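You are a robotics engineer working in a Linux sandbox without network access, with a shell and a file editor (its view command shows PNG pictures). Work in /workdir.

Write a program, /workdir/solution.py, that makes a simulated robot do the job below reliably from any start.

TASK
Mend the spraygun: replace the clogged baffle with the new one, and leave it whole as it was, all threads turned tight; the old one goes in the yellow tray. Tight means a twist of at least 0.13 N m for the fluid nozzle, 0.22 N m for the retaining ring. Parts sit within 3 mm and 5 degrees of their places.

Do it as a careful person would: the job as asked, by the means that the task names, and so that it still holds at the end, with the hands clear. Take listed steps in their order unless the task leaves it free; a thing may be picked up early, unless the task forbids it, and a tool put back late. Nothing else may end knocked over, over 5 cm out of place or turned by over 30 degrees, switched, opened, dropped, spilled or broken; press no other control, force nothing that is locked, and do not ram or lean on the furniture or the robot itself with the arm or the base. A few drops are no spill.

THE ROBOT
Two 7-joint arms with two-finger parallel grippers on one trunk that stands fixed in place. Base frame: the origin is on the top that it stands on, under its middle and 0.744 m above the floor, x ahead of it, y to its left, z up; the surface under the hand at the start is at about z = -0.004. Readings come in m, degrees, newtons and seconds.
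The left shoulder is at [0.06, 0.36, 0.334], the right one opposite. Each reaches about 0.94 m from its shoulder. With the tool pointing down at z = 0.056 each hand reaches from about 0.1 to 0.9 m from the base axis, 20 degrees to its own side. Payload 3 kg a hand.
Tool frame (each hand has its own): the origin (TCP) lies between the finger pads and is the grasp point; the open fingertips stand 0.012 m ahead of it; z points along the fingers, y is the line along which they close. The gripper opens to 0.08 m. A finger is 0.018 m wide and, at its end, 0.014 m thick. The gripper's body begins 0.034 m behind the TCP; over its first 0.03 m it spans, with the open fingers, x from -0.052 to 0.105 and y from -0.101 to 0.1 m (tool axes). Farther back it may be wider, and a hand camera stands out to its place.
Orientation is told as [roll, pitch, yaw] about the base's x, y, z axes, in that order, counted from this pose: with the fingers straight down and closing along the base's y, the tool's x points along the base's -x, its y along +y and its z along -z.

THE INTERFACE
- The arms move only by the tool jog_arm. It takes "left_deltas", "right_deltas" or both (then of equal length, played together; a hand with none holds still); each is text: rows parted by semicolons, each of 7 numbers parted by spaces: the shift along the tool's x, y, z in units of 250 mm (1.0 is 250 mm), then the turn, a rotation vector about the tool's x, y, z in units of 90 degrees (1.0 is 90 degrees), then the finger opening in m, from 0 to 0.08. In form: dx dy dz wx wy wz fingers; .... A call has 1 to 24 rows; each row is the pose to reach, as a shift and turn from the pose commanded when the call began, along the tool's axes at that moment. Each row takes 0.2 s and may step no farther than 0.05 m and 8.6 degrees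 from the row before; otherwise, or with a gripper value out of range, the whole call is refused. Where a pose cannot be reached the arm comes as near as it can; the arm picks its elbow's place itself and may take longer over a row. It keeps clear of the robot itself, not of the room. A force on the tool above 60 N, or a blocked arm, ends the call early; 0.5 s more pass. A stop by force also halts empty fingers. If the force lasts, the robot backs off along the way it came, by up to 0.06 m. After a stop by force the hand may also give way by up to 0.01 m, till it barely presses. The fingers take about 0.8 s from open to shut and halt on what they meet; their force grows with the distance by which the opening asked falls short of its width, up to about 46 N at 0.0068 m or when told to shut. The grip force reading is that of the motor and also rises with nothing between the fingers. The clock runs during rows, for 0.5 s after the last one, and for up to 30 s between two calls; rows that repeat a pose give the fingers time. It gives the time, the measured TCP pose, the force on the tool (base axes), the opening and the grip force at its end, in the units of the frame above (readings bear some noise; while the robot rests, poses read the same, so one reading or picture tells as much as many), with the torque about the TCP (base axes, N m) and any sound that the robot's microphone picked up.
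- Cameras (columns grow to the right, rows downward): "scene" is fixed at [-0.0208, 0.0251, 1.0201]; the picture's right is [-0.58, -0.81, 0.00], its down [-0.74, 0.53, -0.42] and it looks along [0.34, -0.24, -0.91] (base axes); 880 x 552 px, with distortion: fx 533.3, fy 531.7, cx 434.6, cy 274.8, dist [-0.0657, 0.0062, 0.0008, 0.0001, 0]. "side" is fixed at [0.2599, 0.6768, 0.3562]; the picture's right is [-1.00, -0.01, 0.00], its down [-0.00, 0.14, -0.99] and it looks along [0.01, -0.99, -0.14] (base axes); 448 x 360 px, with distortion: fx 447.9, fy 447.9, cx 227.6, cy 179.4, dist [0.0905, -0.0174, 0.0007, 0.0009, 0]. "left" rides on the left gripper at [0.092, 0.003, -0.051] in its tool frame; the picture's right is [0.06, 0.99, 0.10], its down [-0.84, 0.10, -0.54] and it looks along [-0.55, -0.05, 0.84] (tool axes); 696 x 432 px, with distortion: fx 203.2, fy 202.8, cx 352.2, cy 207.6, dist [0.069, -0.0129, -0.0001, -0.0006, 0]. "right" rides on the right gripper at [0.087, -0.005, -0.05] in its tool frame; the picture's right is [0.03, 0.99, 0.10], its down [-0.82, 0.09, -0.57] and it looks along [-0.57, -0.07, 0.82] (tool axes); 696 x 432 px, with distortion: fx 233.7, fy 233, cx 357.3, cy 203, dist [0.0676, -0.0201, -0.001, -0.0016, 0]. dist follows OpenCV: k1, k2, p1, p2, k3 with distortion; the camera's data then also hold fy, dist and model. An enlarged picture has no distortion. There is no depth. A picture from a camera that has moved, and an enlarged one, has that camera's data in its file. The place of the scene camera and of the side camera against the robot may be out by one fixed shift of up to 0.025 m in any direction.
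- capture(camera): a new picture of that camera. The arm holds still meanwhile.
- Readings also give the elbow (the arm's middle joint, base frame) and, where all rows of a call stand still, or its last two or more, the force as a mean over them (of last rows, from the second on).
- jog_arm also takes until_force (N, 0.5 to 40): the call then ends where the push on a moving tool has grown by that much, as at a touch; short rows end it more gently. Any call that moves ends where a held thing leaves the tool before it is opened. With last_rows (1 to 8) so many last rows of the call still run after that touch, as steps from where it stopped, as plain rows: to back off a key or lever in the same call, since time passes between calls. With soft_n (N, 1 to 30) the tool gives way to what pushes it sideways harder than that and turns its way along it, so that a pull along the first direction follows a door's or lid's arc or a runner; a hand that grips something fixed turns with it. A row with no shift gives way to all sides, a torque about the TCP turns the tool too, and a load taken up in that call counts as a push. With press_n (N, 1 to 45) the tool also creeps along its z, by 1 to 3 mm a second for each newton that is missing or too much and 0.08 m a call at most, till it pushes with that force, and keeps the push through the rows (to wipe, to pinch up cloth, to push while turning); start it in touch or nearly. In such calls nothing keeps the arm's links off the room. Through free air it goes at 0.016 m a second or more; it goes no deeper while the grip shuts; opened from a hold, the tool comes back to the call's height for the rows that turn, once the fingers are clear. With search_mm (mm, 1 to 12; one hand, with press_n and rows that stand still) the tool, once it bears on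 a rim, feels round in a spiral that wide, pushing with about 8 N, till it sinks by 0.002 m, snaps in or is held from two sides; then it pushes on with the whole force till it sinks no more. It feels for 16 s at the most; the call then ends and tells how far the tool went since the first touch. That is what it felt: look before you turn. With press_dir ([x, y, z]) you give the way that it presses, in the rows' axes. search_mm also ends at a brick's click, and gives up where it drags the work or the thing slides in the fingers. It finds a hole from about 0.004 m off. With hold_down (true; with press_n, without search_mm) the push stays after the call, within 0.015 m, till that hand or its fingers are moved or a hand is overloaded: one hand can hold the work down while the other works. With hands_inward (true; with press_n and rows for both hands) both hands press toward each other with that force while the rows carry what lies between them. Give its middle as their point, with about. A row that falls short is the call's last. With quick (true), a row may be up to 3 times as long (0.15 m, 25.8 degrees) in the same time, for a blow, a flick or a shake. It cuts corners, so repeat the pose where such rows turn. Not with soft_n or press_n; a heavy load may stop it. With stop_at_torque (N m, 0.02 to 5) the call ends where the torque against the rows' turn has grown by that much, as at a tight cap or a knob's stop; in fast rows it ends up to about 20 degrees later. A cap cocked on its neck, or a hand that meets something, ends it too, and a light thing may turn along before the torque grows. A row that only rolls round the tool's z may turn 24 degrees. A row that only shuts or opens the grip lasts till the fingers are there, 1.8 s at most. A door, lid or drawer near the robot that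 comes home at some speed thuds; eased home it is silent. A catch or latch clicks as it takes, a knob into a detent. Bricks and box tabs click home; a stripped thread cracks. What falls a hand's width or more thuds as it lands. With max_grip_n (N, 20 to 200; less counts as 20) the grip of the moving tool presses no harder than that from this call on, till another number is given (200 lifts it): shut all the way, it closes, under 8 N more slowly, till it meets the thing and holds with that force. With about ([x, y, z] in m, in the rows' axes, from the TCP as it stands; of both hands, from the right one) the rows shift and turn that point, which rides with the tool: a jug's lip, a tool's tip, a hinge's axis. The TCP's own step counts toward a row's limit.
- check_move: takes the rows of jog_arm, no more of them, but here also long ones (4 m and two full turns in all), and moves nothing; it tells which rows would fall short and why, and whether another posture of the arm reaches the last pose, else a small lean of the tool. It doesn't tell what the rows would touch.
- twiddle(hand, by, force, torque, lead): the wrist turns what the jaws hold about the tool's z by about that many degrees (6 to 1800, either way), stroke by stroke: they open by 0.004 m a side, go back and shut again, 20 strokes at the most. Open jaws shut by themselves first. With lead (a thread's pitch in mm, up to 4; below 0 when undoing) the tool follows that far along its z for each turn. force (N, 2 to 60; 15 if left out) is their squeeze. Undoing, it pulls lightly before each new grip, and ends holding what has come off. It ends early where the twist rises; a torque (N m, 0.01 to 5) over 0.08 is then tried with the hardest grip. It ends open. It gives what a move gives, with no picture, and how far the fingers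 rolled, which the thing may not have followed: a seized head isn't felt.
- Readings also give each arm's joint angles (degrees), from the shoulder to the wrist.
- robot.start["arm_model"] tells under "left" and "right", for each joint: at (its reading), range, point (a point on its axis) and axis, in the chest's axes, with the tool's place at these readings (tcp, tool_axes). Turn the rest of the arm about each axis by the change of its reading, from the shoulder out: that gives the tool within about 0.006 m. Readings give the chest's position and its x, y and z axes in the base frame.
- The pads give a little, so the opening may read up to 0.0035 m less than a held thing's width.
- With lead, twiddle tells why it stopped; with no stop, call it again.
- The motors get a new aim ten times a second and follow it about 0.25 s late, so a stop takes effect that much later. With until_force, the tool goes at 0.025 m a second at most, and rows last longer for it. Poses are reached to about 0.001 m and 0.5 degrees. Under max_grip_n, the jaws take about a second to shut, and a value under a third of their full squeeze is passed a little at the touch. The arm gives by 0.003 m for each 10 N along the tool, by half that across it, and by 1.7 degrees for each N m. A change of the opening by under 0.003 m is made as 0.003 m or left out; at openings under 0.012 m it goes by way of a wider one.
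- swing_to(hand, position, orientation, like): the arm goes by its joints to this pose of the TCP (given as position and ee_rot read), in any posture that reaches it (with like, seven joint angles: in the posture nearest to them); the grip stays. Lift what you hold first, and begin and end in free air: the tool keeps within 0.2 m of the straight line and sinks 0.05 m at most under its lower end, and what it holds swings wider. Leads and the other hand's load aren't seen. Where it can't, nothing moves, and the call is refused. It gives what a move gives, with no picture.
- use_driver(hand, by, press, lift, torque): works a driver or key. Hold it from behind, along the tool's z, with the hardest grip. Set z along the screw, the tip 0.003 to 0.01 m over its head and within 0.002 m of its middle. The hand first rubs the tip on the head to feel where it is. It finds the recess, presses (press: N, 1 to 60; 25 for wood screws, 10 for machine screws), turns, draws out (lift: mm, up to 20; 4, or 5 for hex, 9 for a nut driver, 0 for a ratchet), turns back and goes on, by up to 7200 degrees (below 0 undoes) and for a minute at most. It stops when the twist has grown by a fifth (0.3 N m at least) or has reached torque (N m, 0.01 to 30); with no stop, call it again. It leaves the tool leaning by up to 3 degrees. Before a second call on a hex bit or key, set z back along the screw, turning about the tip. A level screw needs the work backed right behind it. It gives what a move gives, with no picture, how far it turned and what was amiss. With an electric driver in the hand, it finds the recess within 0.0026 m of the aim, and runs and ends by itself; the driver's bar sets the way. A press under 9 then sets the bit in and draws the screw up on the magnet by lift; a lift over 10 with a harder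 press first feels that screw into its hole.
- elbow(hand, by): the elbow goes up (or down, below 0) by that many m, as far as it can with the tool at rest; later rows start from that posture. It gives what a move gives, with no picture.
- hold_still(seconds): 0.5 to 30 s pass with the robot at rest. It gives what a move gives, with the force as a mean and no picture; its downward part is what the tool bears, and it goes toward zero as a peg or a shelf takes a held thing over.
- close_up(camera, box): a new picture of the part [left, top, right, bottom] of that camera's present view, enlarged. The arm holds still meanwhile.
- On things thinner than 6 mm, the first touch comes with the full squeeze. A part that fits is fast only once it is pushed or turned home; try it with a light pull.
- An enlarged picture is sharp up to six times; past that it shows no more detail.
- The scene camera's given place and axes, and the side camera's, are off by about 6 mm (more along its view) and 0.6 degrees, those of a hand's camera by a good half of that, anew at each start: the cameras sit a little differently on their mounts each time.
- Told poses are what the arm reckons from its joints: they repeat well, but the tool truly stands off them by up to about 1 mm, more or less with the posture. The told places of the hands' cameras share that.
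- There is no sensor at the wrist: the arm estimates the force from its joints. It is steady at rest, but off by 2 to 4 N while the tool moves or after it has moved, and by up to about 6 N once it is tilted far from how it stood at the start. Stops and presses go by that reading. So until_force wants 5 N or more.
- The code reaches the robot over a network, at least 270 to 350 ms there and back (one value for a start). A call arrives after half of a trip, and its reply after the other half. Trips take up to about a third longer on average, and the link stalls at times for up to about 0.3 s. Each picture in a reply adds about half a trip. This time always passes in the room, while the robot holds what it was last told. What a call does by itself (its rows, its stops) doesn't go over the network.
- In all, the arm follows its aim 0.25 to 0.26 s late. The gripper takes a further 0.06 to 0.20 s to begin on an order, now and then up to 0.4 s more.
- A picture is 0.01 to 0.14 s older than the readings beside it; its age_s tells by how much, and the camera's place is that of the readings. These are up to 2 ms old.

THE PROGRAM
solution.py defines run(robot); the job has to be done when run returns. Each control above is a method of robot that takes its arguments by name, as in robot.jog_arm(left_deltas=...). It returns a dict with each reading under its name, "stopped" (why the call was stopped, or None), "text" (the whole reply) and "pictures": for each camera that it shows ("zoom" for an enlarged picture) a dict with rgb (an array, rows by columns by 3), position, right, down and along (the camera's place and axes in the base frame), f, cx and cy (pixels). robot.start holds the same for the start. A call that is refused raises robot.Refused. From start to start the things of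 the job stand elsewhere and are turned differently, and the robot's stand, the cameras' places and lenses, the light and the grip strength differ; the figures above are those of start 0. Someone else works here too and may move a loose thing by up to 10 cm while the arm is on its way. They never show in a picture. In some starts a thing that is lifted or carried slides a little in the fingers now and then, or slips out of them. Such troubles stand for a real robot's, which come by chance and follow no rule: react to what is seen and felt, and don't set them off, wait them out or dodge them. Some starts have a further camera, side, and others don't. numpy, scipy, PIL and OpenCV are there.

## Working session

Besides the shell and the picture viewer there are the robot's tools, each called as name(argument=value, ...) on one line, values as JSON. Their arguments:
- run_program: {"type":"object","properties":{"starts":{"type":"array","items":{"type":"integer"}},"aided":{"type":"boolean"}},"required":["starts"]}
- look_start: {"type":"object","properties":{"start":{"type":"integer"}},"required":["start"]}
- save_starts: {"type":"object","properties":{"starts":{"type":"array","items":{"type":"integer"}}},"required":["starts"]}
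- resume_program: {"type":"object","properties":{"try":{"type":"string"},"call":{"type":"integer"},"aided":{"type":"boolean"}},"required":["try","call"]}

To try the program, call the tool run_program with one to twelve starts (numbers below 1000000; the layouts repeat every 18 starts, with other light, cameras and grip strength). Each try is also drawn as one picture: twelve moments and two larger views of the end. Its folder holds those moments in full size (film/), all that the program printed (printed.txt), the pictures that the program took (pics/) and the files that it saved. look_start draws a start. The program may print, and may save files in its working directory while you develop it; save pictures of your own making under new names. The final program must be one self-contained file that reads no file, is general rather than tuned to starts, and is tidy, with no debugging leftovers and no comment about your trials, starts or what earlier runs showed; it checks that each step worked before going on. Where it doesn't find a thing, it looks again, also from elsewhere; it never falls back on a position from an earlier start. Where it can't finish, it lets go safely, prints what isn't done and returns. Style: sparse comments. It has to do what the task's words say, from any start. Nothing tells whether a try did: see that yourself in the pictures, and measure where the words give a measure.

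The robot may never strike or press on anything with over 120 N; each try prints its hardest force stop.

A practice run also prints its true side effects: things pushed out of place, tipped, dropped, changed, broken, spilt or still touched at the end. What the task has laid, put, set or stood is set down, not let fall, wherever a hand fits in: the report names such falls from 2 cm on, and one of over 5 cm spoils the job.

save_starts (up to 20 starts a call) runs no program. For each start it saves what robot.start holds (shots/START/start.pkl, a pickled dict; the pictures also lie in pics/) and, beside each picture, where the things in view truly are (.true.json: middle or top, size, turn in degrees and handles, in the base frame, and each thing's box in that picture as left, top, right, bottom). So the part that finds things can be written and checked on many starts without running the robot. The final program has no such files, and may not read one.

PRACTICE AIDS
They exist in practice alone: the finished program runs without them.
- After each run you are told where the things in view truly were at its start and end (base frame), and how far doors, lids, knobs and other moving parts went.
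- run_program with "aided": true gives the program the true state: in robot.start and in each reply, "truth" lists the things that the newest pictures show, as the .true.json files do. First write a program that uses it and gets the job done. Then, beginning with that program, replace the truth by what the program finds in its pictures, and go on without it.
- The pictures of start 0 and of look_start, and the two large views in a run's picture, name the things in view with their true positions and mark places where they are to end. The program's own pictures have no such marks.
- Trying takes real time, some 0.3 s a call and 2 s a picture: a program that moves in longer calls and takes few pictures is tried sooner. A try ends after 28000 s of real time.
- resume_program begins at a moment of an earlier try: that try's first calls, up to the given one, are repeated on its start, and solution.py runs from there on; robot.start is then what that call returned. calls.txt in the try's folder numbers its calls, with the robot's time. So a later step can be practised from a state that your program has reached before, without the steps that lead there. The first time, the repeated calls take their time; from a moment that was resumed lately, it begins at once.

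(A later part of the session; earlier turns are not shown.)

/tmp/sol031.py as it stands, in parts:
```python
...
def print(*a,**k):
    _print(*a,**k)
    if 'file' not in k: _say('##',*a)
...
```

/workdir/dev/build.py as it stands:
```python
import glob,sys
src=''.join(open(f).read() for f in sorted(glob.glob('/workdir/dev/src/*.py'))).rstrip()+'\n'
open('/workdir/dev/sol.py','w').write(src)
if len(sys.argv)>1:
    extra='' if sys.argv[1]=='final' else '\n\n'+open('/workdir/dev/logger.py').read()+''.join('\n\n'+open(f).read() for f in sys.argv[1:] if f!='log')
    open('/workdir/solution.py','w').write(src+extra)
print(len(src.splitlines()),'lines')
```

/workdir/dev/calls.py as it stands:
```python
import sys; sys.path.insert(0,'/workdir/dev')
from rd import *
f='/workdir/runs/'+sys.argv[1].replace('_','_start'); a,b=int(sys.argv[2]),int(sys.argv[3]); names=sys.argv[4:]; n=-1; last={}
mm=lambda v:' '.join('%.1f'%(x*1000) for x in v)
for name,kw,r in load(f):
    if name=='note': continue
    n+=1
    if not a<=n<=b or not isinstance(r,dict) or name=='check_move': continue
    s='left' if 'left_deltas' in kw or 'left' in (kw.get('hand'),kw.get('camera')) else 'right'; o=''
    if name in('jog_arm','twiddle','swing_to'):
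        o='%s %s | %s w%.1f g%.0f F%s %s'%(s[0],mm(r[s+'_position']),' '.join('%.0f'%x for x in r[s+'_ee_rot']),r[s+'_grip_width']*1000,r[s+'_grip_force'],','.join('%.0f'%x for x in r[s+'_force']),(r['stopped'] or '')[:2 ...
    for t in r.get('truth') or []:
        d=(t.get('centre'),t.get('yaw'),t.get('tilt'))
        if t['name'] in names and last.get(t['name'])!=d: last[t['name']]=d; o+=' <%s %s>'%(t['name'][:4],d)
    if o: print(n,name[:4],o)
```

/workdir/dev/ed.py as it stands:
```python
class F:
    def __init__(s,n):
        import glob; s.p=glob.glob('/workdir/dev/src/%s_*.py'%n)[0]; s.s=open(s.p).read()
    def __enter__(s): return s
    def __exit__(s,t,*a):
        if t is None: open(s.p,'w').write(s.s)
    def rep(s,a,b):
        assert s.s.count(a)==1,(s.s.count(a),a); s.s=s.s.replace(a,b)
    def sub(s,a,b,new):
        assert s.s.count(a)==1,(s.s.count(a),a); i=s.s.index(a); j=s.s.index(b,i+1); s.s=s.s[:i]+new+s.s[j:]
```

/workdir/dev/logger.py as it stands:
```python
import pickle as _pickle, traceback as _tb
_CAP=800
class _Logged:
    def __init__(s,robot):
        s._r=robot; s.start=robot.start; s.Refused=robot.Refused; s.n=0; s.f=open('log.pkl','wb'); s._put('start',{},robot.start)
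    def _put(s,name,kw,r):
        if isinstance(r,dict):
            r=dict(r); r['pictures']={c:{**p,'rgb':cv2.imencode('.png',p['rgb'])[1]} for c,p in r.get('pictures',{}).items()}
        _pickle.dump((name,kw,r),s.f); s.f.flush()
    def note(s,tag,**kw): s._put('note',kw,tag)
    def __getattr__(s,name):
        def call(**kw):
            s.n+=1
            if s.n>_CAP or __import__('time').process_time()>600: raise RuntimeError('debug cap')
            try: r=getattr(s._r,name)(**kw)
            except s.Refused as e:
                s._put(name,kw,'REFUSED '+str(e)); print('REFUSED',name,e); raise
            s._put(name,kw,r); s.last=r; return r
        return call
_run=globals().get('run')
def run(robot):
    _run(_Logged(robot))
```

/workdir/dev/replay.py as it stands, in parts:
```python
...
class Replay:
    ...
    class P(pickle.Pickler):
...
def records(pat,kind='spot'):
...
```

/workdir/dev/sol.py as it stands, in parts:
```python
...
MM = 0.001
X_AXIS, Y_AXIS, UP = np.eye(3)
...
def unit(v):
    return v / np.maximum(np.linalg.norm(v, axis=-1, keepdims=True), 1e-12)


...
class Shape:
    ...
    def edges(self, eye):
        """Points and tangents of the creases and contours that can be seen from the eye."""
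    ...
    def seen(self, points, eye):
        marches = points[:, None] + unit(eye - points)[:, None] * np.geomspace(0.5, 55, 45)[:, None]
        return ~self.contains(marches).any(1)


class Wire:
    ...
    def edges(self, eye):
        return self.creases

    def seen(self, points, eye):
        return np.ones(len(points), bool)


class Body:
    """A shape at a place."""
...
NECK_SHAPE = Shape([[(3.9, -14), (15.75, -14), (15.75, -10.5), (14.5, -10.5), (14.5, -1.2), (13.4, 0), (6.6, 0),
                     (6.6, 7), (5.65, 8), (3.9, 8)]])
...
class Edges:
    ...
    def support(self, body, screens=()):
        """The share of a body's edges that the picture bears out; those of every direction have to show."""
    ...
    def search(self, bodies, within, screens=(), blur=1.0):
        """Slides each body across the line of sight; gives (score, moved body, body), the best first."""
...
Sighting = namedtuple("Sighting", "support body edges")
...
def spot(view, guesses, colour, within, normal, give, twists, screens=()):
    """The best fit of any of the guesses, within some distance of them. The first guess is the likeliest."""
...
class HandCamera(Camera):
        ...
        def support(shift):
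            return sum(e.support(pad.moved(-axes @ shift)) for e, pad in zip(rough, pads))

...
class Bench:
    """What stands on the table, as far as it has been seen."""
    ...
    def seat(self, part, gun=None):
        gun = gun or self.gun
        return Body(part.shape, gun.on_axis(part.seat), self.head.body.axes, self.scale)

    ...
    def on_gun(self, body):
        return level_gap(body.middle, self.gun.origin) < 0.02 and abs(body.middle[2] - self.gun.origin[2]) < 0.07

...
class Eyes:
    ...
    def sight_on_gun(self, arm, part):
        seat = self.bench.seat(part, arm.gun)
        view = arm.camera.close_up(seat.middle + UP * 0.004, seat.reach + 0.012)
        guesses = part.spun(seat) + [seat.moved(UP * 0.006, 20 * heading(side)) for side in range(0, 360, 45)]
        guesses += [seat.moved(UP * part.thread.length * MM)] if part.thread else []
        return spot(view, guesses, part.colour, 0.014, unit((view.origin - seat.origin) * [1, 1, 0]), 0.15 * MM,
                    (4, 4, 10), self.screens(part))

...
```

```bash
cd /workdir/dev && df -h /workdir | tail -1; ls ../data | wc -l; ls ../data | cut -c1-3 | uniq -c; export OMP_NUM_THREADS=1 OPENBLAS_NUM_THREADS=1; (timeout 560 python3 replay.py "[150,152,154,157]" 039 > /tmp/r0.txt 2>&1 &  timeout 560 python3 replay.py "[151,153,160]" 039 > /tmp/r1.txt 2>&1; wait); cat /tmp/r0.txt /tmp/r1.txt; ls -la ../data | grep 039
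```

```text
/dev/vda        252G   12G   70G  14% /
20
     12 030
      8 031
-rw-r--r-- 1 agent agent  40160270 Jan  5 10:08 039_start150.pkl
-rw-r--r-- 1 agent agent  33420688 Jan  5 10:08 039_start151.pkl
-rw-r--r-- 1 agent agent  31015174 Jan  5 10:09 039_start152.pkl
-rw-r--r-- 1 agent agent  29893425 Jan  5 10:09 039_start153.pkl
-rw-r--r-- 1 agent agent  31131752 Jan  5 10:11 039_start154.pkl
-rw-r--r-- 1 agent agent  26367925 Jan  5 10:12 039_start157.pkl
-rw-r--r-- 1 agent agent  43247479 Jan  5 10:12 039_start160.pkl
```

```bash
cd /workdir && sed -n '/fit the new baffle/,/fit and tighten the fluid/p' runs/039_start160/debug.txt | cut -c1-190 | grep -v "twiddle\|look_in_hand" | head -80; echo; sed -n '/done: fit the air cap/,$p' runs/039_start150/debug.txt | cut -c1-190 | head -14; python3 dev/calls.py 039_150 360 385 "retaining ring"
```

```text
[209] ## done: fit the new baffle
[212] sight_loose nozzle sup 0.54 o [401.4 148.5   1.2] d [1.6 0.3 0.3] lean 0.3 yaw 2.2 s 1.060 rng 0.16 n 75 t 1.0
[216] reach_for fluid nozzle left 3 0.0 [401.5 148.4  25.7 -75.    0. ] [ 51.1   6.8 -17.9 155.6   6.7  18.  -47.6]
[217] sight_loose nozzle sup 0.58 o [401.4 148.9   1.1] d [1.5 0.7 0.2] lean 0.2 yaw 2.1 s 1.060 rng 0.16 n 75 t 0.9
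[221] shut left w 17.3 32.3 [401.  149.1  25.6]
[222] ## the fluid nozzle slipped out of the fingers; trying again
[225] sight_loose nozzle sup 0.24 o [398.6 101.5  18.8] d [ -1.2 -46.7  17.9] lean 95.2 yaw -19.8 s 1.060 rng 0.23 n 75 t 1.4
[229] sight_loose nozzle sup 0.29 o [366.7 106.3   5.3] d [ 0.1  4.3 -0. ] lean 94.9 yaw -174.8 s 1.060 rng 1.13 n 72 t 0.8
[230] sight_loose nozzle sup 0.41 o [367.1 104.2   5.3] d [ 2.4  8.2 -0.1] lean 94.3 yaw 95.2 s 1.060 rng 0.25 n 72 t 1.1
[231] sight_loose nozzle sup 0.11 o [541.1  96.9  16.2] d [ 6.4 10.9 10.9] lean 133.0 yaw 150.7 s 1.060 rng 0.30 n 72 t 1.1
[232] sight_loose nozzle sup 0.39 o [367.1 104.1   5.3] d [ 2.   7.5 -0.1] lean 94.3 yaw 95.4 s 1.060 rng 0.25 n 72 t 1.1
[240] shut left w 23.0 33.0 [386.2  93.    9.3]
[243] carry Lying 61 [501.5 123.7   9.3 -75.    0. ]
[247] feel left TOUCH [-0.1 -0.3  8. ] [ 0.9 -0.8  2.4]
[247] lower Lying True off [-0.1 -0.3 -0. ] [501.5 123.7   9.3 -75.    0. ]
[249] fetch fluid nozzle
[249] ## no good grip was found on the fluid nozzle; trying again
[251] sight_loose nozzle sup 0.45 o [480.1 130.9   5.3] d [ 0.8  7.4 -0.1] lean 94.2 yaw 170.6 s 1.060 rng 0.15 n 72 t 0.9
[255] reach_for fluid nozzle left 125 0.0 [505.9 127.7  11.5  -7.1  48. ] [ 43.4  54.2 -28.2  83.8  28.9  97.7  -1.5] t 4.6
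[256] sight_loose nozzle sup 0.55 o [480.7 131.9   5.3] d [ 0.6  2.9 -0.1] lean 94.9 yaw -145.5 s 1.060 rng 0.16 n 72 t 0.9
[260] shut left w 17.0 32.3 [506.6 128.4  11.1]
[262] sight_in_hand nozzle sup 0.50 o [ 6.   0.8 27.2] d [-7.1  0.8  3.7] lean -42.3 yaw -177.0 s 1.060 rng 0.12 n 21 t 0.4
[264] ## the fluid nozzle slipped out of the fingers; trying again
[269] sight_loose nozzle sup 0.11 o [444.2  45.2  -3.1] d [ 32.  -30.   -8.4] lean 53.3 yaw 150.3 s 1.060 rng 0.17 n 72 t 1.4
[273] sight_loose nozzle sup 0.25 o [ 239.9 -148.4    2.1] d [ 15.2 -14.4  -8.6] lean 52.8 yaw 90.7 s 1.060 rng 1.04 n 72 t 0.9
[274] sight_loose nozzle sup 0.34 o [ 283.4 -145.6   10.7] d [58.7 -3.6 -0. ] lean 95.0 yaw 42.9 s 1.060 rng 0.71 n 72 t 1.0
[275] sight_loose nozzle sup 0.22 o [439.5  86.4  -3.2] d [ 6.8 16.4 -8.6] lean 52.8 yaw -65.7 s 1.060 rng 1.14 n 72 t 0.8
[278] sight_loose nozzle sup 0.22 o [ 296.3 -160.4   -3.1] d [ 43.6 -15.4  -8.4] lean 53.4 yaw 85.3 s 1.060 rng 0.22 n 72 t 1.1
[279] sight_loose nozzle sup 0.21 o [ 219.1 -128.4   10.6] d [-5.6  5.6 -0. ] lean 94.8 yaw 164.3 s 1.060 rng 0.19 n 72 t 1.0
[288] find_tray True (array([ 220. , -300. ,    6.6]), 56) t 1.3
[289] sight_loose nozzle sup 0.28 o [439.6  81.3  -3.2] d [ 2.9  3.3 -8.5] lean 53.0 yaw 70.5 s 1.060 rng 0.64 n 72 t 1.0
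[290] sight_loose nozzle sup 0.26 o [439.2  94.4   5.3] d [ 4.5  8.4 -0. ] lean 94.8 yaw 146.4 s 1.060 rng 1.15 n 72 t 0.8
[291] sight_loose nozzle sup 0.37 o [436.6  92.3   5.3] d [ 3.9 26.3 -0.1] lean 94.7 yaw 170.1 s 1.060 rng 0.75 n 72 t 1.0
[292] sight_loose nozzle sup 0.32 o [ 249.  -107.3   10.7] d [18.3 26.7  0. ] lean 95.1 yaw 154.9 s 1.060 rng 0.64 n 72 t 1.1
[293] sight_loose nozzle sup 0.24 o [ 239.3 -148.6    2.1] d [ 14.6 -14.6  -8.5] lean 52.9 yaw 91.0 s 1.060 rng 1.04 n 72 t 0.8
[294] sight_loose nozzle sup 0.25 o [ 265.8 -129.8   10.5] d [ 13.1 -21.8  -0.1] lean 94.5 yaw 170.1 s 1.060 rng 1.05 n 72 t 0.8
[295] sight_loose nozzle sup 0.25 o [226.9 -35.1  10.7] d [-1.8  0.9  0. ] lean 95.0 yaw -118.0 s 1.060 rng 1.06 n 72 t 0.9
[296] sight_loose nozzle sup 0.34 o [258.7  -7.4  -3.3] d [24.  12.6 -8.7] lean 52.3 yaw -92.8 s 1.060 rng 0.73 n 72 t 1.0
[301] sight_loose nozzle sup 0.48 o [437.8  93.4   5.3] d [ 6.2 12.5 -0.1] lean 94.3 yaw 161.9 s 1.060 rng 0.14 n 72 t 1.1
[308] shut right w 21.5 33.0 [452.3  77.2   8.8]
[311] carry Lying 30 [500.  120.2   8.8  90.    0. ]
[315] feel right TOUCH [0.5 0.1 8. ] [ 1.1 -0.9  0.4]
[315] lower Lying True off [ 0.5  0.1 -0. ] [500.  120.2   8.8  90.    0. ]
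[317] fetch fluid nozzle
[317] ## no good grip was found on the fluid nozzle; trying again
[319] sight_loose nozzle sup 0.48 o [490.2 135.7   5.3] d [10.3 11.8 -0.1] lean 94.2 yaw 179.5 s 1.060 rng 0.15 n 72 t 0.9
[323] reach_for fluid nozzle right 120 0.0 [507.2 116.7  11.7 -48.1  40. ] [37.3 44.2 -2.2 95.9 51.3 58.1 48.5] t 3.0
[324] sight_loose nozzle sup 0.39 o [488.9 132.    5.4] d [3.8 7.7 0. ] lean 94.9 yaw 166.1 s 1.060 rng 0.15 n 72 t 0.9
[331] shut right w 17.0 29.0 [508.7 115.3  11.9]
[333] sight_in_hand nozzle sup 0.50 o [14.9 -0.1 22.8] d [-0.3 -0.1  2.1] lean -54.1 yaw -168.8 s 1.060 rng 0.10 n 21 t 0.5
[336] carry OnGun 198 [287.1 -16.6 169.7 120.  -54.2]
[337] sight_in_hand nozzle sup 0.46 o [15.5 -0.5 22.3] d [ 0.3 -0.5 -0.3] lean -53.9 yaw -172.7 s 1.060 rng 0.10 n 21 t 0.5
[341] feel right TOUCH [0.2 0.4 6.3] [ 1.5 -2.   0.5]
[341] lower OnGun True off [0.2 0.4 0.5] [286.6 -16.8 169.8 120.  -54. ]
[344] sight_on_gun nozzle sup 0.49 o [282.4  -8.2 143.5] d [0.1 0.2 2.2] lean 0.5 yaw 90.0 s 1.060 rng 0.11 n 12 t 0.4
[346] reach_for fluid nozzle right 0 0.0 [282.5  -8.4 168.  105.    0. ] [ 57.1 -14.    0.6 150.2   0.1  43.9 -47.2]
[347] sight_on_gun nozzle sup 0.48 o [282.3  -8.5 144.1] d [-0.1 -0.1  2.8] lean 0.3 yaw 88.2 s 1.060 rng 0.14 n 12 t 0.5
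[363] shut right w 17.3 42.5 [282.   -8.2 165.9]
[389] sight_on_gun nozzle sup 0.46 o [282.4  -8.4 141.5] d [ 0.1 -0.   0.2] lean 0.1 yaw 79.4 s 1.060 rng 0.15 n 12 t 0.5
[389] ## done: fit and tighten the fluid nozzle

[361] ## done: fit the air cap
[364] sight_loose ring sup 0.57 o [277.2 103.7  -8.2] d [-0.  -0.5  0.4] lean 0.6 yaw -1.2 s 1.113 rng 0.15 n 26 t 0.8
[367] reach_for retaining ring right 0 0.0 [277.4 103.5  16.1 120.    0. ] [ 52.   20.7  11.8 134.7  -9.5  25.3 -48.2]
[368] sight_loose ring sup 0.56 o [277.1 104.2  -8.3] d [-0.2  0.6  0.4] lean 1.2 yaw -1.3 s 1.113 rng 0.16 n 26 t 0.8
[373] shut right w 0.0 32.3 [277.  103.8  15.9]
[373] ## the fingers did not close on the retaining ring; trying again
[376] sight_loose ring sup 0.12 o [292.3 134.3  13. ] d [15.2 30.3 21.6] lean 90.4 yaw 8.3 s 1.113 rng 0.16 n 26 t 0.8
[380] sight_loose ring sup 0.48 o [264.  180.2  -8.6] d [ 6.  12.2  0. ] lean 0.7 yaw 0.3 s 1.113 rng 0.21 n 26 t 0.8
[381] sight_loose ring sup 0.23 o [262.3 181.9  -8.6] d [ 10.3 -12.1   0. ] lean 0.2 yaw -0.0 s 1.113 rng 1.25 n 26 t 0.7
[382] sight_loose ring sup 0.63 o [266.9 178.8  -8.5] d [6.9 2.8 0.1] lean 0.3 yaw -1.2 s 1.113 rng 0.70 n 26 t 0.8
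[385] sight_loose ring sup 0.57 o [264.5 180.3  -8. ] d [-2.3  1.4  0.7] lean 0.6 yaw -1.6 s 1.113 rng 0.16 n 26 t 0.8
[388] reach_for retaining ring right 0 0.0 [264.3 180.4  16.3 120.    0. ] [ 55.6  28.6  13.2 120.7 -11.5  31.9 -43.1]
[389] sight_loose ring sup 0.56 o [264.1 181.4  -8.3] d [-0.3  1.1  0.3] lean 1.1 yaw -1.1 s 1.113 rng 0.16 n 26 t 0.8
[394] shut right w 42.6 32.5 [264.2 180.7  16.1]
360 jog_ r 159.4 -27.6 239.2 | -0 10 121 w40.0 g0 F2,-0,-1  <reta ([0.277, 0.103, 0.005], 112.0, 0)>
363 jog_ r 277.6 104.2 74.3 | -0 0 105 w40.0 g0 F1,-2,-0 
367 jog_ r 277.3 102.8 81.9 | 0 -0 120 w40.0 g0 F1,0,0 
369 jog_ r 277.2 102.8 81.8 | 0 -0 120 w56.0 g0 F1,0,0 
370 jog_ r 277.3 102.8 81.8 | 0 -0 120 w56.0 g0 F1,1,0 
371 jog_ r 276.9 103.3 31.9 | 0 -0 120 w56.0 g0 F1,-1,0  <reta ([0.264, 0.18, 0.005], 112.0, 0)>
372 jog_ r 276.9 103.9 16.4 | 0 0 120 w56.0 g0 F1,-1,0 
373 jog_ r 277.0 103.8 15.9 | 0 0 120 w0.0 g32 F1,-1,1 
374 jog_ r 277.1 103.8 15.7 | 0 0 120 w29.9 g0 F1,-1,1 
375 jog_ r 277.1 103.6 75.6 | 0 -0 120 w29.9 g0 F1,0,-2 
384 jog_ r 266.5 179.5 74.9 | -0 0 120 w29.9 g0 F1,-2,0 
```

```bash
cd /workdir/dev && cat > t_absent.py <<'E'
import sys; sys.path.insert(0,'/workdir/dev'); pats=sys.argv[1:]; sys.argv=sys.argv[:1]
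import sol; from sol import *
from replay import records
import types
np.set_printoptions(precision=1,suppress=True)
for pat in pats:
  for r in records(pat):
    if r['who']!='sight_on_gun': continue
    view,guesses,_,_,_,_,_,screens=r['args']; B=Bench(); P={p.name:p for p in B.parts}[r['part']]
    g=guesses[0]; B.scale=g.scale; B.gun=screens[0]; B.head.body=Body(B.head.shape,g.origin,g.axes,g.scale)
    gun=Body(NECK_SHAPE,g.origin-UP*P.seat*g.scale*MM,scale=g.scale)
    sunk=r['body'].origin[2]<g.origin[2]-.005
    nxt={B.old:B.nozzle,B.new:B.nozzle,B.nozzle:B.nozzle if sunk else B.cap,B.cap:B.ring}.get(P)
    if nxt is None or any(s.shape is nxt.shape and B.on_gun(s) for s in screens if hasattr(s,'shape')): continue
    E=Eyes.__new__(Eyes); E.bench=B; E.screens=lambda p:screens+[r['body']]*int(not sunk)
    arm=types.SimpleNamespace(gun=gun,camera=types.SimpleNamespace(close_up=lambda *a:view))
    s=E.sight_on_gun(arm,nxt)
    print(r['run'],r['n'],nxt.name[-4:],'on',P.name[:4],'%.2f'%s.support,s.body and ((s.body.origin-B.seat(nxt,gun).origin)*1000,round(s.body.lean)),flush=True)
E
export OMP_NUM_THREADS=1; python3 build.py; (python3 t_absent.py '039*' > /tmp/r0.txt 2>&1 & python3 t_absent.py '031*' > /tmp/r1.txt 2>&1; wait); cat /tmp/r0.txt /tmp/r1.txt | wc -l;  cat /tmp/r0.txt /tmp/r1.txt | awk '{print $3,$5}' | sort | uniq -c; cat /tmp/r0.txt /tmp/r1.txt | python3 -c "
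import sys,re
R=[]
for l in sys.stdin:
    m=re.search(r'(\d\.\d\d) \(array\(\[(.*?)\]',l)
    if not m: print(l.strip()); continue
    d=[float(x) for x in m[2].split(',')]
    R.append((float(m[1]),d[2],l.strip()))
print('sunk and >.27:',sum(s>.27 and z<-4 for s,z,l in R))
for s,z,l in sorted(R,reverse=True):
    if z>-6 and s>.22: print(l)
"
```

```text
2262 lines
164
     74 cap flui
     38 ring air
     28 zzle clog
     11 zzle flui
     13 zzle new
sunk and >.27: 31
```

```bash
cd /workdir/dev && cat > /tmp/t20.py <<'E'
import sys; sys.path.insert(0,'/workdir/dev')
import sol,collections; from sol import *
from replay import records
np.set_printoptions(precision=2,suppress=True,linewidth=200)
D=collections.defaultdict(list)
for r in records('03[19]*'):
    if r['support']<.27 or len(r['args'])<8: continue
    view,screens,b=r['args'][0],r['args'][7],r['body']
    a=len(b.edges(view,screens)[0])/max(1,len(b.edges(view,())[0]))
    D[r['who'],r['part']].append((round(a,2),r['run'],r['n'],round(float(r['support']),2)))
for k,v in D.items():
    v.sort(); print(k,len(v),np.array([x[0] for x in v[:14]]),v[0])
E
python3 /tmp/t20.py
```

```text
('sight_loose', 'nozzle rest') 27 [1. 1. 1. 1. 1. 1. 1. 1. 1. 1. 1. 1. 1. 1.] (1.0, '031_0', 60, 0.81)
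('sight_loose', 'new baffle') 87 [0.72 1.   1.   1.   1.   1.   1.   1.   1.   1.   1.   1.   1.   1.  ] (0.72, '031_16', 246, 0.32)
('sight_on_gun', 'retaining ring') 55 [0.7  0.7  0.71 0.71 0.71 0.71 0.71 0.71 0.71 0.72 0.72 0.72 0.72 0.72] (0.7, '039_151', 367, 0.62)
('look_in_hand', 'retaining ring') 18 [0.94 0.95 0.95 0.95 0.96 0.96 0.96 0.96 0.96 0.96 0.96 0.96 0.96 0.96] (0.94, '031_10', 92, 0.58)
('sight_loose', 'retaining ring') 39 [1. 1. 1. 1. 1. 1. 1. 1. 1. 1. 1. 1. 1. 1.] (1.0, '031_0', 111, 0.54)
('sight_on_gun', 'air cap') 54 [0.66 0.68 0.68 0.69 0.69 0.69 0.7  0.7  0.7  0.7  0.7  0.7  0.7  0.7 ] (0.66, '031_4', 424, 0.67)
('look_in_hand', 'air cap') 30 [0.7  0.72 0.72 0.74 0.76 0.78 0.78 0.81 0.81 0.82 0.82 0.82 0.82 0.82] (0.7, '031_17', 342, 0.29)
('sight_loose', 'air cap') 35 [1. 1. 1. 1. 1. 1. 1. 1. 1. 1. 1. 1. 1. 1.] (1.0, '031_0', 139, 0.7)
('sight_on_gun', 'fluid nozzle') 84 [0.15 0.15 0.19 0.2  0.2  0.2  0.21 0.21 0.21 0.22 0.9  0.9  0.98 0.99] (0.15, '039_157', 248, 0.52)
('look_in_hand', 'fluid nozzle') 43 [0.73 0.75 0.75 0.75 0.76 0.76 0.76 0.76 0.76 0.76 0.76 0.77 0.77 0.77] (0.73, '031_3', 229, 0.56)
('sight_loose', 'fluid nozzle') 116 [0.12 0.57 0.75 0.89 0.95 0.95 0.97 0.98 0.98 0.98 0.99 0.99 0.99 0.99] (0.12, '031_12', 379, 0.53)
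('sight_on_gun', 'clogged baffle') 28 [0.93 0.93 0.93 0.93 0.94 0.94 0.94 0.94 0.94 0.94 0.95 0.95 0.95 0.95] (0.93, '031_12', 193, 0.71)
('look_in_hand', 'clogged baffle') 13 [0.87 0.87 0.88 0.88 0.88 0.89 0.89 0.89 0.9  0.9  0.9  0.91 0.92] (0.87, '031_16', 198, 0.56)
('sight_loose', 'clogged baffle') 24 [1. 1. 1. 1. 1. 1. 1. 1. 1. 1. 1. 1. 1. 1.] (1.0, '031_0', 197, 0.73)
('look_in_hand', 'new baffle') 15 [0.8  0.83 0.85 0.86 0.86 0.86 0.87 0.87 0.87 0.88 0.88 0.88 0.89 0.9 ] (0.8, '031_0', 213, 0.41)
('sight_on_gun', 'new baffle') 13 [0.81 0.82 0.83 0.83 0.86 0.92 0.94 0.94 0.94 0.95 0.96 0.96 1.  ] (0.81, '039_152', 222, 0.78)
('sight_in_hand', 'retaining ring') 26 [0.92 0.92 0.92 0.93 0.93 0.93 0.93 0.93 0.94 0.94 0.94 0.95 0.95 0.95] (0.92, '039_151', 90, 0.62)
('sight_in_hand', 'air cap') 26 [0.79 0.8  0.82 0.82 0.83 0.83 0.83 0.83 0.83 0.83 0.84 0.84 0.84 0.84] (0.79, '039_151', 304, 0.67)
('sight_in_hand', 'new baffle') 17 [0.84 0.85 0.86 0.86 0.86 0.86 0.87 0.87 0.89 0.9  0.9  0.9  0.9  0.91] (0.84, '039_150', 142, 0.6)
('sight_in_hand', 'fluid nozzle') 33 [0.72 0.72 0.72 0.73 0.73 0.74 0.75 0.75 0.75 0.75 0.76 0.76 0.77 0.77] (0.72, '039_150', 228, 0.49)
('sight_in_hand', 'clogged baffle') 14 [0.86 0.86 0.87 0.88 0.89 0.89 0.89 0.9  0.91 0.91 0.91 0.91 0.92 0.92] (0.86, '039_150', 201, 0.57)
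```

```bash
cd /workdir/dev && python3 - <<'E'
from ed import F
with F('c') as f:
    f.rep("""    return Sighting(edges.support(body, screens) * min(1.0, 0.3 + 2.5 * coloured), body, edges)""",
"""    shown = len(body.edges(near, screens)[0]) / max(1, len(body.edges(near, ())[0]))
    return Sighting(edges.support(body, screens) * min(1, 0.3 + 2.5 * coloured) * min(1, 2 * shown), body, edges)""")
with F('g') as f:
    f.rep("""        return spot(view, guesses, part.colour, 0.014, unit((view.origin - seat.origin) * [1, 1, 0]), 0.15 * MM,
                    (4, 4, 10), self.screens(part))
""","""        seen = spot(view, guesses, part.colour, 0.014, unit((view.origin - seat.origin) * [1, 1, 0]), 0.15 * MM,
                    (4, 4, 10), self.screens(part))
        return seen if seen.body.origin[2] > seat.origin[2] - 0.005 else NOTHING
""")
    f.rep("            return Sighting(0.0, None, None)\n","            return NOTHING\n")
with F('c') as f:
    f.rep("""Sighting = namedtuple("Sighting", "support body edges")
""","""Sighting = namedtuple("Sighting", "support body edges")
NOTHING = Sighting(0.0, None, None)
""")
E
export OMP_NUM_THREADS=1; python3 build.py; (python3 t_absent.py '039*' > /tmp/r0.txt 2>&1 & python3 t_absent.py '031*' > /tmp/r1.txt 2>&1; wait); cat /tmp/r0.txt /tmp/r1.txt | sort -k6 -r | head -8
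```

```text
2265 lines
031_4 165 zzle on clog 0.24 (array([-5.2,  3.4, 23.9]), 1)
039_157 159 zzle on clog 0.19 (array([-2.1, -2.3, -1.4]), 4)
039_157 163 zzle on clog 0.19 (array([-2.1, -1.2,  2.3]), 2)
039_154 189 zzle on clog 0.19 (array([-0.6, -0.3,  4. ]), 1)
039_152 171 zzle on clog 0.18 (array([ 2.8, -0.3,  1.2]), 2)
031_16 190 zzle on clog 0.17 (array([-1. ,  1.7, -2.3]), 4)
039_152 175 zzle on clog 0.17 (array([ 2.7, -0.1,  0.7]), 2)
039_150 187 zzle on clog 0.17 (array([ 2.7,  1. , -2. ]), 1)
```

```bash
cd /workdir/dev && cat drop.py && sed -n 130,240p src/e_bench.py | head -30 && cat src/f_hands.py
```

```text
_CAP=1100
_rng=[None]; _due=[None]; _drops=[0]; _lift=Job.lift
def _lift2(self,arm,part,hold,way):
    if _rng[0] is None: _rng[0]=np.random.default_rng(int(abs(_R[0].start['left_position'][1])*1e5+abs(_R[0].start['pictures']['scene']['position'][1])*1e5)+_SALT)
    _due[0]=_rng[0].uniform(0.04,0.36) if _drops[0]<3 and _rng[0].random()<_PROB.get(part.name,0.3) else None
    return _lift(self,arm,part,hold,way)
Job.lift=_lift2
_SALT=0; _PROB={'fluid nozzle':0.5}
def _jog(s,**kw):
    call=_Logged.__getattr__(s,'jog_arm'); k='left' if 'left_deltas' in kw else 'right'
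    R=np.array([[float(v) for v in r.split()] for r in kw[k+'_deltas'].split(';')])
    if R[-1,6]>0: _due[0]=None
    if _due[0] is not None:
        d=np.cumsum(np.linalg.norm(np.diff(np.vstack([[0,0,0],R[:,:3]]),axis=0),axis=1))*.25
        if d[-1]<_due[0]: _due[0]-=d[-1]
        else:
            j=int(np.argmax(d>=_due[0])); R=R[:j+3].copy(); R=np.vstack([R]+[R[-1]]*(j+3-len(R))); R[j:,6]=s.last[k+'_grip_width']+.006 if k+'_grip_width' in s.last else .055
            _due[0]=None; _drops[0]+=1
            r=call(**{k+'_deltas':'; '.join(' '.join('%.6f'%v for v in x) for x in R)}); _say('INJECTED DROP',np.array(r[k+'_position'])*1000)
            r=call(**{k+'_deltas':'0 0 0 0 0 0 0'}); r=dict(r); r['stopped']='the held thing left the tool'; return r
    return call(**kw)
_Logged.jog_arm=_jog
        radius = part.shape.radius * self.scale * MM
        points = work_area(self.table + 0.01)
        known = [other.body.middle for other in self.parts + [self.block] if other.body and other is not part]
        tall = (self.easel[:1] + self.tins + self.gun_solids()[1:] + MAST + PEDESTALS
                + self.posts(other for other in self.parts if other is not part))
        found = []
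        for i, view in enumerate(views):
            plan, coloured = np.log(view.sample(points) + np.float32(15)), part.colour.mask(view.tones(points))
            sides = []
            for side in map(heading, range(0, 360, 30)):
                def at(share, layer):
                    return np.roll(layer, np.rint(side[:2] * share * radius / CELL).astype(int), (0, 1))
                sides.append(np.max([np.abs(at(share, plan) - at(1.7, plan)).max(-1) * at(share, coloured)
                                     * (at(1.7, plan)[..., 1] > 3) for share in (0.3, 0.8)], axis=0))
            score = smoothed(np.sort(np.minimum(sides, 0.4), axis=0)[1:7].mean(0), CELL)
            clutter = view.without(tall).sample(points).max(-1) == 0
            for height, point in peaks(score * np.where(clutter, 0.3, 1), points, 1.5 * radius, 0.03)[:20]:
                taken = (any(np.linalg.norm(point - other) < 0.018 for other in known)
                         or part is self.block and self.in_tray(point, -0.025))
                far = max(0, level_gap(point, (part.body or self.gun).origin) - 0.25)
                found.append((height * 0.3 ** taken / (1 + 8 * far), point, i))
        return sorted(((height + 0.5 * sum(other[0] for other in found if other[2] != i and level_gap(other[1], point) < 0.02),
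                        point, i) for height, point, i in found), key=lambda item: -item[0])

    def find_gun(self, head, views):
        """The gun points from its head toward the dark plate of its stand."""
        plate = grid(np.linspace(0.022, 0.124, 18), np.linspace(-0.039, 0.039, 14), [PLATE_HEIGHT - NECK_HEIGHT])
        yaws = np.arange(0, 360, 2.0)
        points = np.array([head.origin + plate * head.scale @ turn(UP * yaw).T for yaw in yaws])
        tones = [view.without(MAST + FOOTPLATES + PEDESTALS).tones(points) for view in views]
# ---------------------------------------------------------------- moving among the things

LOOKOUTS = [(0.40, 0.40, 0.45, -100, 12), (0.42, 0.24, 0.43, -150, 10), (0.32, 0.26, 0.43, -35, 15)]
ASIDE, READY = (0.30, 0.66, 0.46, 6, 0), (0.38, 0.06, 0.44, -88, 0)
HIGH = 0.42
YAWS = range(0, 360, 15)
TILTS = (0, -10, 10, -18, 20, -26, 30, 40, 48)
AMPLE, SCANT = 0.02, 0.003
EASY, HOPELESS = 90, 600


def way_to(pose, rise, back):
    """From a hover along the fingers, then straight down to the pose."""
    above = shifted(pose, UP * rise)
    return [shifted(above, -back * tool_axes(pose)[:, 2]), above, pose]


def gaps(clouds, solids):
    """How near each cloud of points comes to any of the solids."""
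    middles = clouds.mean(1)
    reach = np.linalg.norm(clouds[0] - middles[0], axis=1).max() + AMPLE
    least = np.full(len(clouds), AMPLE)
    for solid in solids:
        near = (solid.distance(middles) < reach) & (least > -AMPLE)
        if near.any():
            least[near] = np.minimum(least[near], solid.distance(clouds[near]).min(1))
    return least


def crowding(room):
    return 120 * max(0, 1 - room / AMPLE) ** 2


class Hands:
    """Both arms; one works while the other stands aside."""

    def __init__(self, robot, bench):
        readings = dict(robot.start)
        self.bench = bench
        self.arms = [Arm(robot, side, readings) for side in ("left", "right")]
        self.working = self.arms[0]
        self.failures = []
        self.random = np.random.default_rng(0)
        self.ready = {arm: arm.chain.upright(arm.mirrored(READY)).q for arm in self.arms}
        self.frame = {arm: PEDESTALS + KEPT_CLEAR + [
            Solid.rod(*ends, radius + 0.012)
            for ends, radius in zip(other.chain.upright(other.mirrored(ASIDE)).links, Chain.RADII)]
            for arm, other in (self.arms, self.arms[::-1])}

    def room(self, arm, poses, opening, solids, hold=None):
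        """The hand's clearance at each pose; the fingers need much less of it."""
        points, axes = np.array(poses)[:, None, :3], np.array([tool_axes(pose).T for pose in poses])
        solids, hand = solids + MAST + self.frame[arm], points + HAND_SKIN @ axes
        least = [2 * (hand[..., 2].min(1) - self.bench.table), gaps(hand, solids),
                 3 * gaps(points + finger_skin(opening) @ axes, solids)]
        if hold:
            least.append(gaps(points + hold.world(hold.shape.skin[::4]) @ axes, solids))
        return np.min(least, axis=0)

    def slack(self, arm, postures, solids):
        """The arm's clearance in each posture; there is none where it misses its pose."""
        links = np.array([posture.links for posture in postures])
        balls = np.linspace(links[:, 2:, 0], links[:, 2:, 1], 4, axis=2)
        shoulder = np.linalg.norm(balls[..., None, :] - links[:, None, None, 0], axis=-1).min(-1) - 0.085
        apart = np.min([shoulder, balls[..., 2] - self.bench.table]
                       + [solid.distance(balls) for solid in solids + MAST + self.frame[arm]], axis=0)
        return np.minimum((apart.min(2) - Chain.RADII[2:]).min(1), [-posture.miss or 1 for posture in postures])

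    def sees(self, arm, pose, point, solids):
        ahead = (point - pose[:3]) @ tool_axes(pose)
        if not (0.035 < ahead[2] < 0.21 and np.hypot(*ahead[:2]) < 0.8 * ahead[2]):
            return False
        eye = arm.camera.told_at(pose[:3], tool_axes(pose)).origin
        return gaps(point + np.outer(np.linspace(0.15, 1, 25), eye - point)[None], solids + MAST)[0] > 0.006

    def doubt(self, arm, pose):
        """What it costs to be near a pose that has let the arm down before."""
        offsets = [(pose - failed) / [0.03, 0.03, 0.05, 40, 20] for other, failed in self.failures if other is arm]
        return sum(20 * np.exp(-offset[:3] @ offset[:3]) + 60 * np.exp(-offset @ offset) for offset in offsets)

    def ranked(self, arm, ways, opening, skip, target, each=3, least=SCANT):
        """(cost, way) of the best few ways for each tilt that have the least room asked, the cheapest first."""
        ways = [[make_pose(pose[:3], *arm.unwound(way[-1])[3:]) for pose in way] for way in ways]
        if not ways:
            return []
        solids, kept = self.bench.solids(skip), []
        rooms = self.room(arm, np.vstack(ways), opening, solids).reshape(len(ways), -1).min(1)
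        rated = [(way[0][4] ** 2 / 20 + ((way[0][3] - arm.chain.easy_yaw(way[-1])) / 40) ** 2 + crowding(room)
                  + 50 * (not self.sees(arm, way[0], target, solids)) + self.doubt(arm, way[-1]), way)
                 for room, way in zip(rooms, ways) if room > least]
        for cost, way in sorted(rated, key=lambda item: item[0]):
            if cost < HOPELESS and sum(abs(other[0][4] - way[0][4]) < 2 and total < cost + 20
                                       for total, other in kept) < each:
                postures = self.from_ready(arm, self.ready[arm], way)
                slack, spare = self.slack(arm, postures, solids).min(), min(posture.spare for posture in postures)
                if slack > least:
                    kept.append((cost + crowding(slack) + max(0, 7 - spare) ** 2, way))
        kept.sort(key=lambda item: item[0])
        return [(cost, way) for i, (cost, way) in enumerate(kept)
                if sum(abs(other[0][4] - way[0][4]) < 2 for _, other in kept[:i]) < each]

    def lack(self, arm, q, start, route, way, opening, solids, hold):
        """How much clearance a route lacks, and the joint angles at its end."""
        poses = np.array([start] + arm.steps([start, *route], 0.022, 12))
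        covered = np.r_[0, np.cumsum(np.linalg.norm(np.diff(poses[:, :3], axis=0), axis=1))]
        postures = arm.chain.trace(q, [*poses, *way[1:]])
        slack = self.slack(arm, postures, solids)
        lack = 5 * max(0, -slack[-len(way):].min())
        for room in (self.room(arm, poses, opening, solids, hold), slack[:len(poses)]):
            ramps = np.minimum(room[0] + 0.04 * covered, max(room[-1], SCANT) + 0.04 * (covered[-1] - covered))
            lack += np.maximum(np.minimum(ramps, AMPLE) - SCANT - room, 0).sum()
        return lack, postures[len(poses) - 1].q

    def routes(self, arm, q, start, way, opening, load=None, hold=None):
        """Clear routes to the start of a way, each with the joint angles there.

        Routes that go up, across and down are tried first; then the least bad one is varied.
        """
        solids, goal = self.bench.solids([load]), way[0]
        low = max(start[2], goal[2])
        plain = [np.array([at_height(pose, z) for pose in (start, (start + goal) / 2, goal)] + [goal])
                 for z in [low] + [z for z in (0.13, 0.24, 0.3, 0.37) if z > low + 0.02]]
        plain.append(np.linspace(start, goal, 5)[1:])
        best, least = None, np.inf
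        for _ in range(120):
            if plain:
                route = plain.pop(0)
            else:
                route = best.copy()
                change = self.random.normal(0, self.random.uniform(0.3, 1.5), 5) * [0.05, 0.05, 0.05, 25, 8]
                route[:3] += np.outer(self.random.uniform(-0.5, 1, 3).clip(0), change)
                route[:3, 2] = np.minimum(route[:3, 2], max(low, HIGH))
            lack, end = self.lack(arm, q, start, route, way, opening, solids, hold)
            if not lack:
                yield list(route), end
            elif lack < least or best is None:
                best, least = route, lack
            if best is None and not plain:
                return

    def go(self, arm, way, onward=None, part=None, hold=None):
        """Goes to the start of a way if the robot can follow it, and can then carry the part along the way onward.

        Gives the way that cannot be followed, if any.
        """
        failing = way
        routes = self.routes(arm, arm.joints, arm.pose, way, arm.width, arm.load, arm.load and arm.load.hold)
        for route, q in islice(routes, 2):
            if arm.can_follow(route + way[1:]):
                failing = onward
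                if not onward or any(arm.can_follow(route + more + onward[1:]) for more, _ in
                                     islice(self.routes(arm, q, way[0], onward, part.width * MM, part, hold), 2)):
                    return arm.move(*route, stride=0.025 if arm.load else 0.04)
        return failing

    def travel(self, arm, way, *onward):
        """Tells whether the arm got there; if need be, it starts anew from its ready posture."""
        self.use(arm)
        failing = self.go(arm, way, *onward)
        if failing and arm.point[2] < HIGH:
            self.send(arm, READY)
            failing = self.go(arm, way, *onward)
        if failing:
            self.failures.append((arm, failing[-1]))
        return not failing

    def send(self, arm, left_pose):
        """Takes an arm to a high pose given for the left one, or to its mirror image."""
        pose = arm.mirrored(left_pose)
        if arm.point[2] < HIGH and all(self.go(arm, [arm.mirrored(READY)]) for _ in range(4)):
            raise Trouble(f"the {arm.side} arm found no way up")
        q = self.ready[arm] if left_pose is READY else arm.chain.upright(pose).q
        return np.abs(arm.joints - q).max() < 8 or arm.swing(pose, q)

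    def from_ready(self, arm, q, way):
        return arm.chain.trace(q, arm.steps([arm.mirrored(READY), way[0]], 0.07, 35) + way)[-len(way):]

    def choose_postures(self):
        """Swivels each ready posture so that the arm has room at the gun's head, even if it drifts."""
        swivels, head = np.arange(-90, 91, 30), self.bench.head.body.middle
        for arm in self.arms:
            way = way_to(make_pose(head, arm.chain.easy_yaw(head)), 0.03, 0.03)
            options = [arm.chain.upright(arm.mirrored(READY), swivel).q for swivel in swivels]
            slacks = [self.slack(arm, self.from_ready(arm, q, way), self.bench.solids()).min() for q in options]
            worth = np.minimum(ndimage.minimum_filter(slacks, 3), 0.03) - 1e-4 * np.abs(swivels)
            self.ready[arm] = options[worth.argmax()]

    def use(self, arm):
        other = self.arms[arm is self.arms[0]]
        if arm is not self.working or other.point[2] > HIGH:
            self.send(other, ASIDE)
        self.working = arm
        if arm.point[2] > HIGH:
            self.send(arm, READY)

    def switching(self, arm):
        return 35 * (arm is not self.working and self.working.point[2] < HIGH)

    def rise(self):
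        for arm in self.arms:
            if arm.point[2] < HIGH + 0.01:
                arm.move(at_height(arm.pose, HIGH + 0.02))

    def viewpoint(self, point, solids, arms):
        options = [(np.inf, None, None)]
        for back in (0.07, 0.13, 0.19):
            for arm in sorted(arms, key=lambda other: other is not self.working):
                extra = 300 * (back - 0.07) + self.switching(arm)
                if all(option[0] > extra for option in options):
                    ways = [way_to(make_pose(point, yaw, tilt), 0, back)[:1] for yaw in YAWS for tilt in (0, -20, 25)]
                    ways = [way for way in ways if self.sees(arm, way[0], point, solids)]
                    options += [(cost + extra, arm, way) for cost, way in self.ranked(arm, ways, arm.width, (), point, 1)]
        return min(options, key=lambda option: option[0])[1:]

    def peer_at(self, point, skip, arms):
        """Brings the camera of one of the arms to where it sees a point from near; gives that arm."""
        solids = self.bench.solids(skip)
        for arm in arms:
            if self.sees(arm, arm.pose, point, solids):
                return arm
        for _ in range(5):
            arm, way = self.viewpoint(point, solids, arms)
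            if arm is None or self.travel(arm, way):
                return arm
        return None

    def back_off(self):
        """After trouble: frees the working hand from whatever it is at."""
        arm = self.working
        if not arm.load:
            arm.open(max(arm.width + 0.012, 0.03))
        solids, hold = self.bench.solids([arm.load]), arm.load and arm.load.hold
        ends = [arm.pose] + [shifted(arm.pose, 0.06 * way) for way in (UP, -arm.axes[:, 2])]
        rooms = self.room(arm, ends, arm.width, solids, hold)
        if rooms[0] < AMPLE or arm.point[2] < 0.05:
            arm.follow([ends[1 + rooms[1:].argmax()]], 0.008)
```

```bash
cd /workdir && python3 dev/build.py dev/debug.py dev/drop.py
```

```text
2265 lines
```

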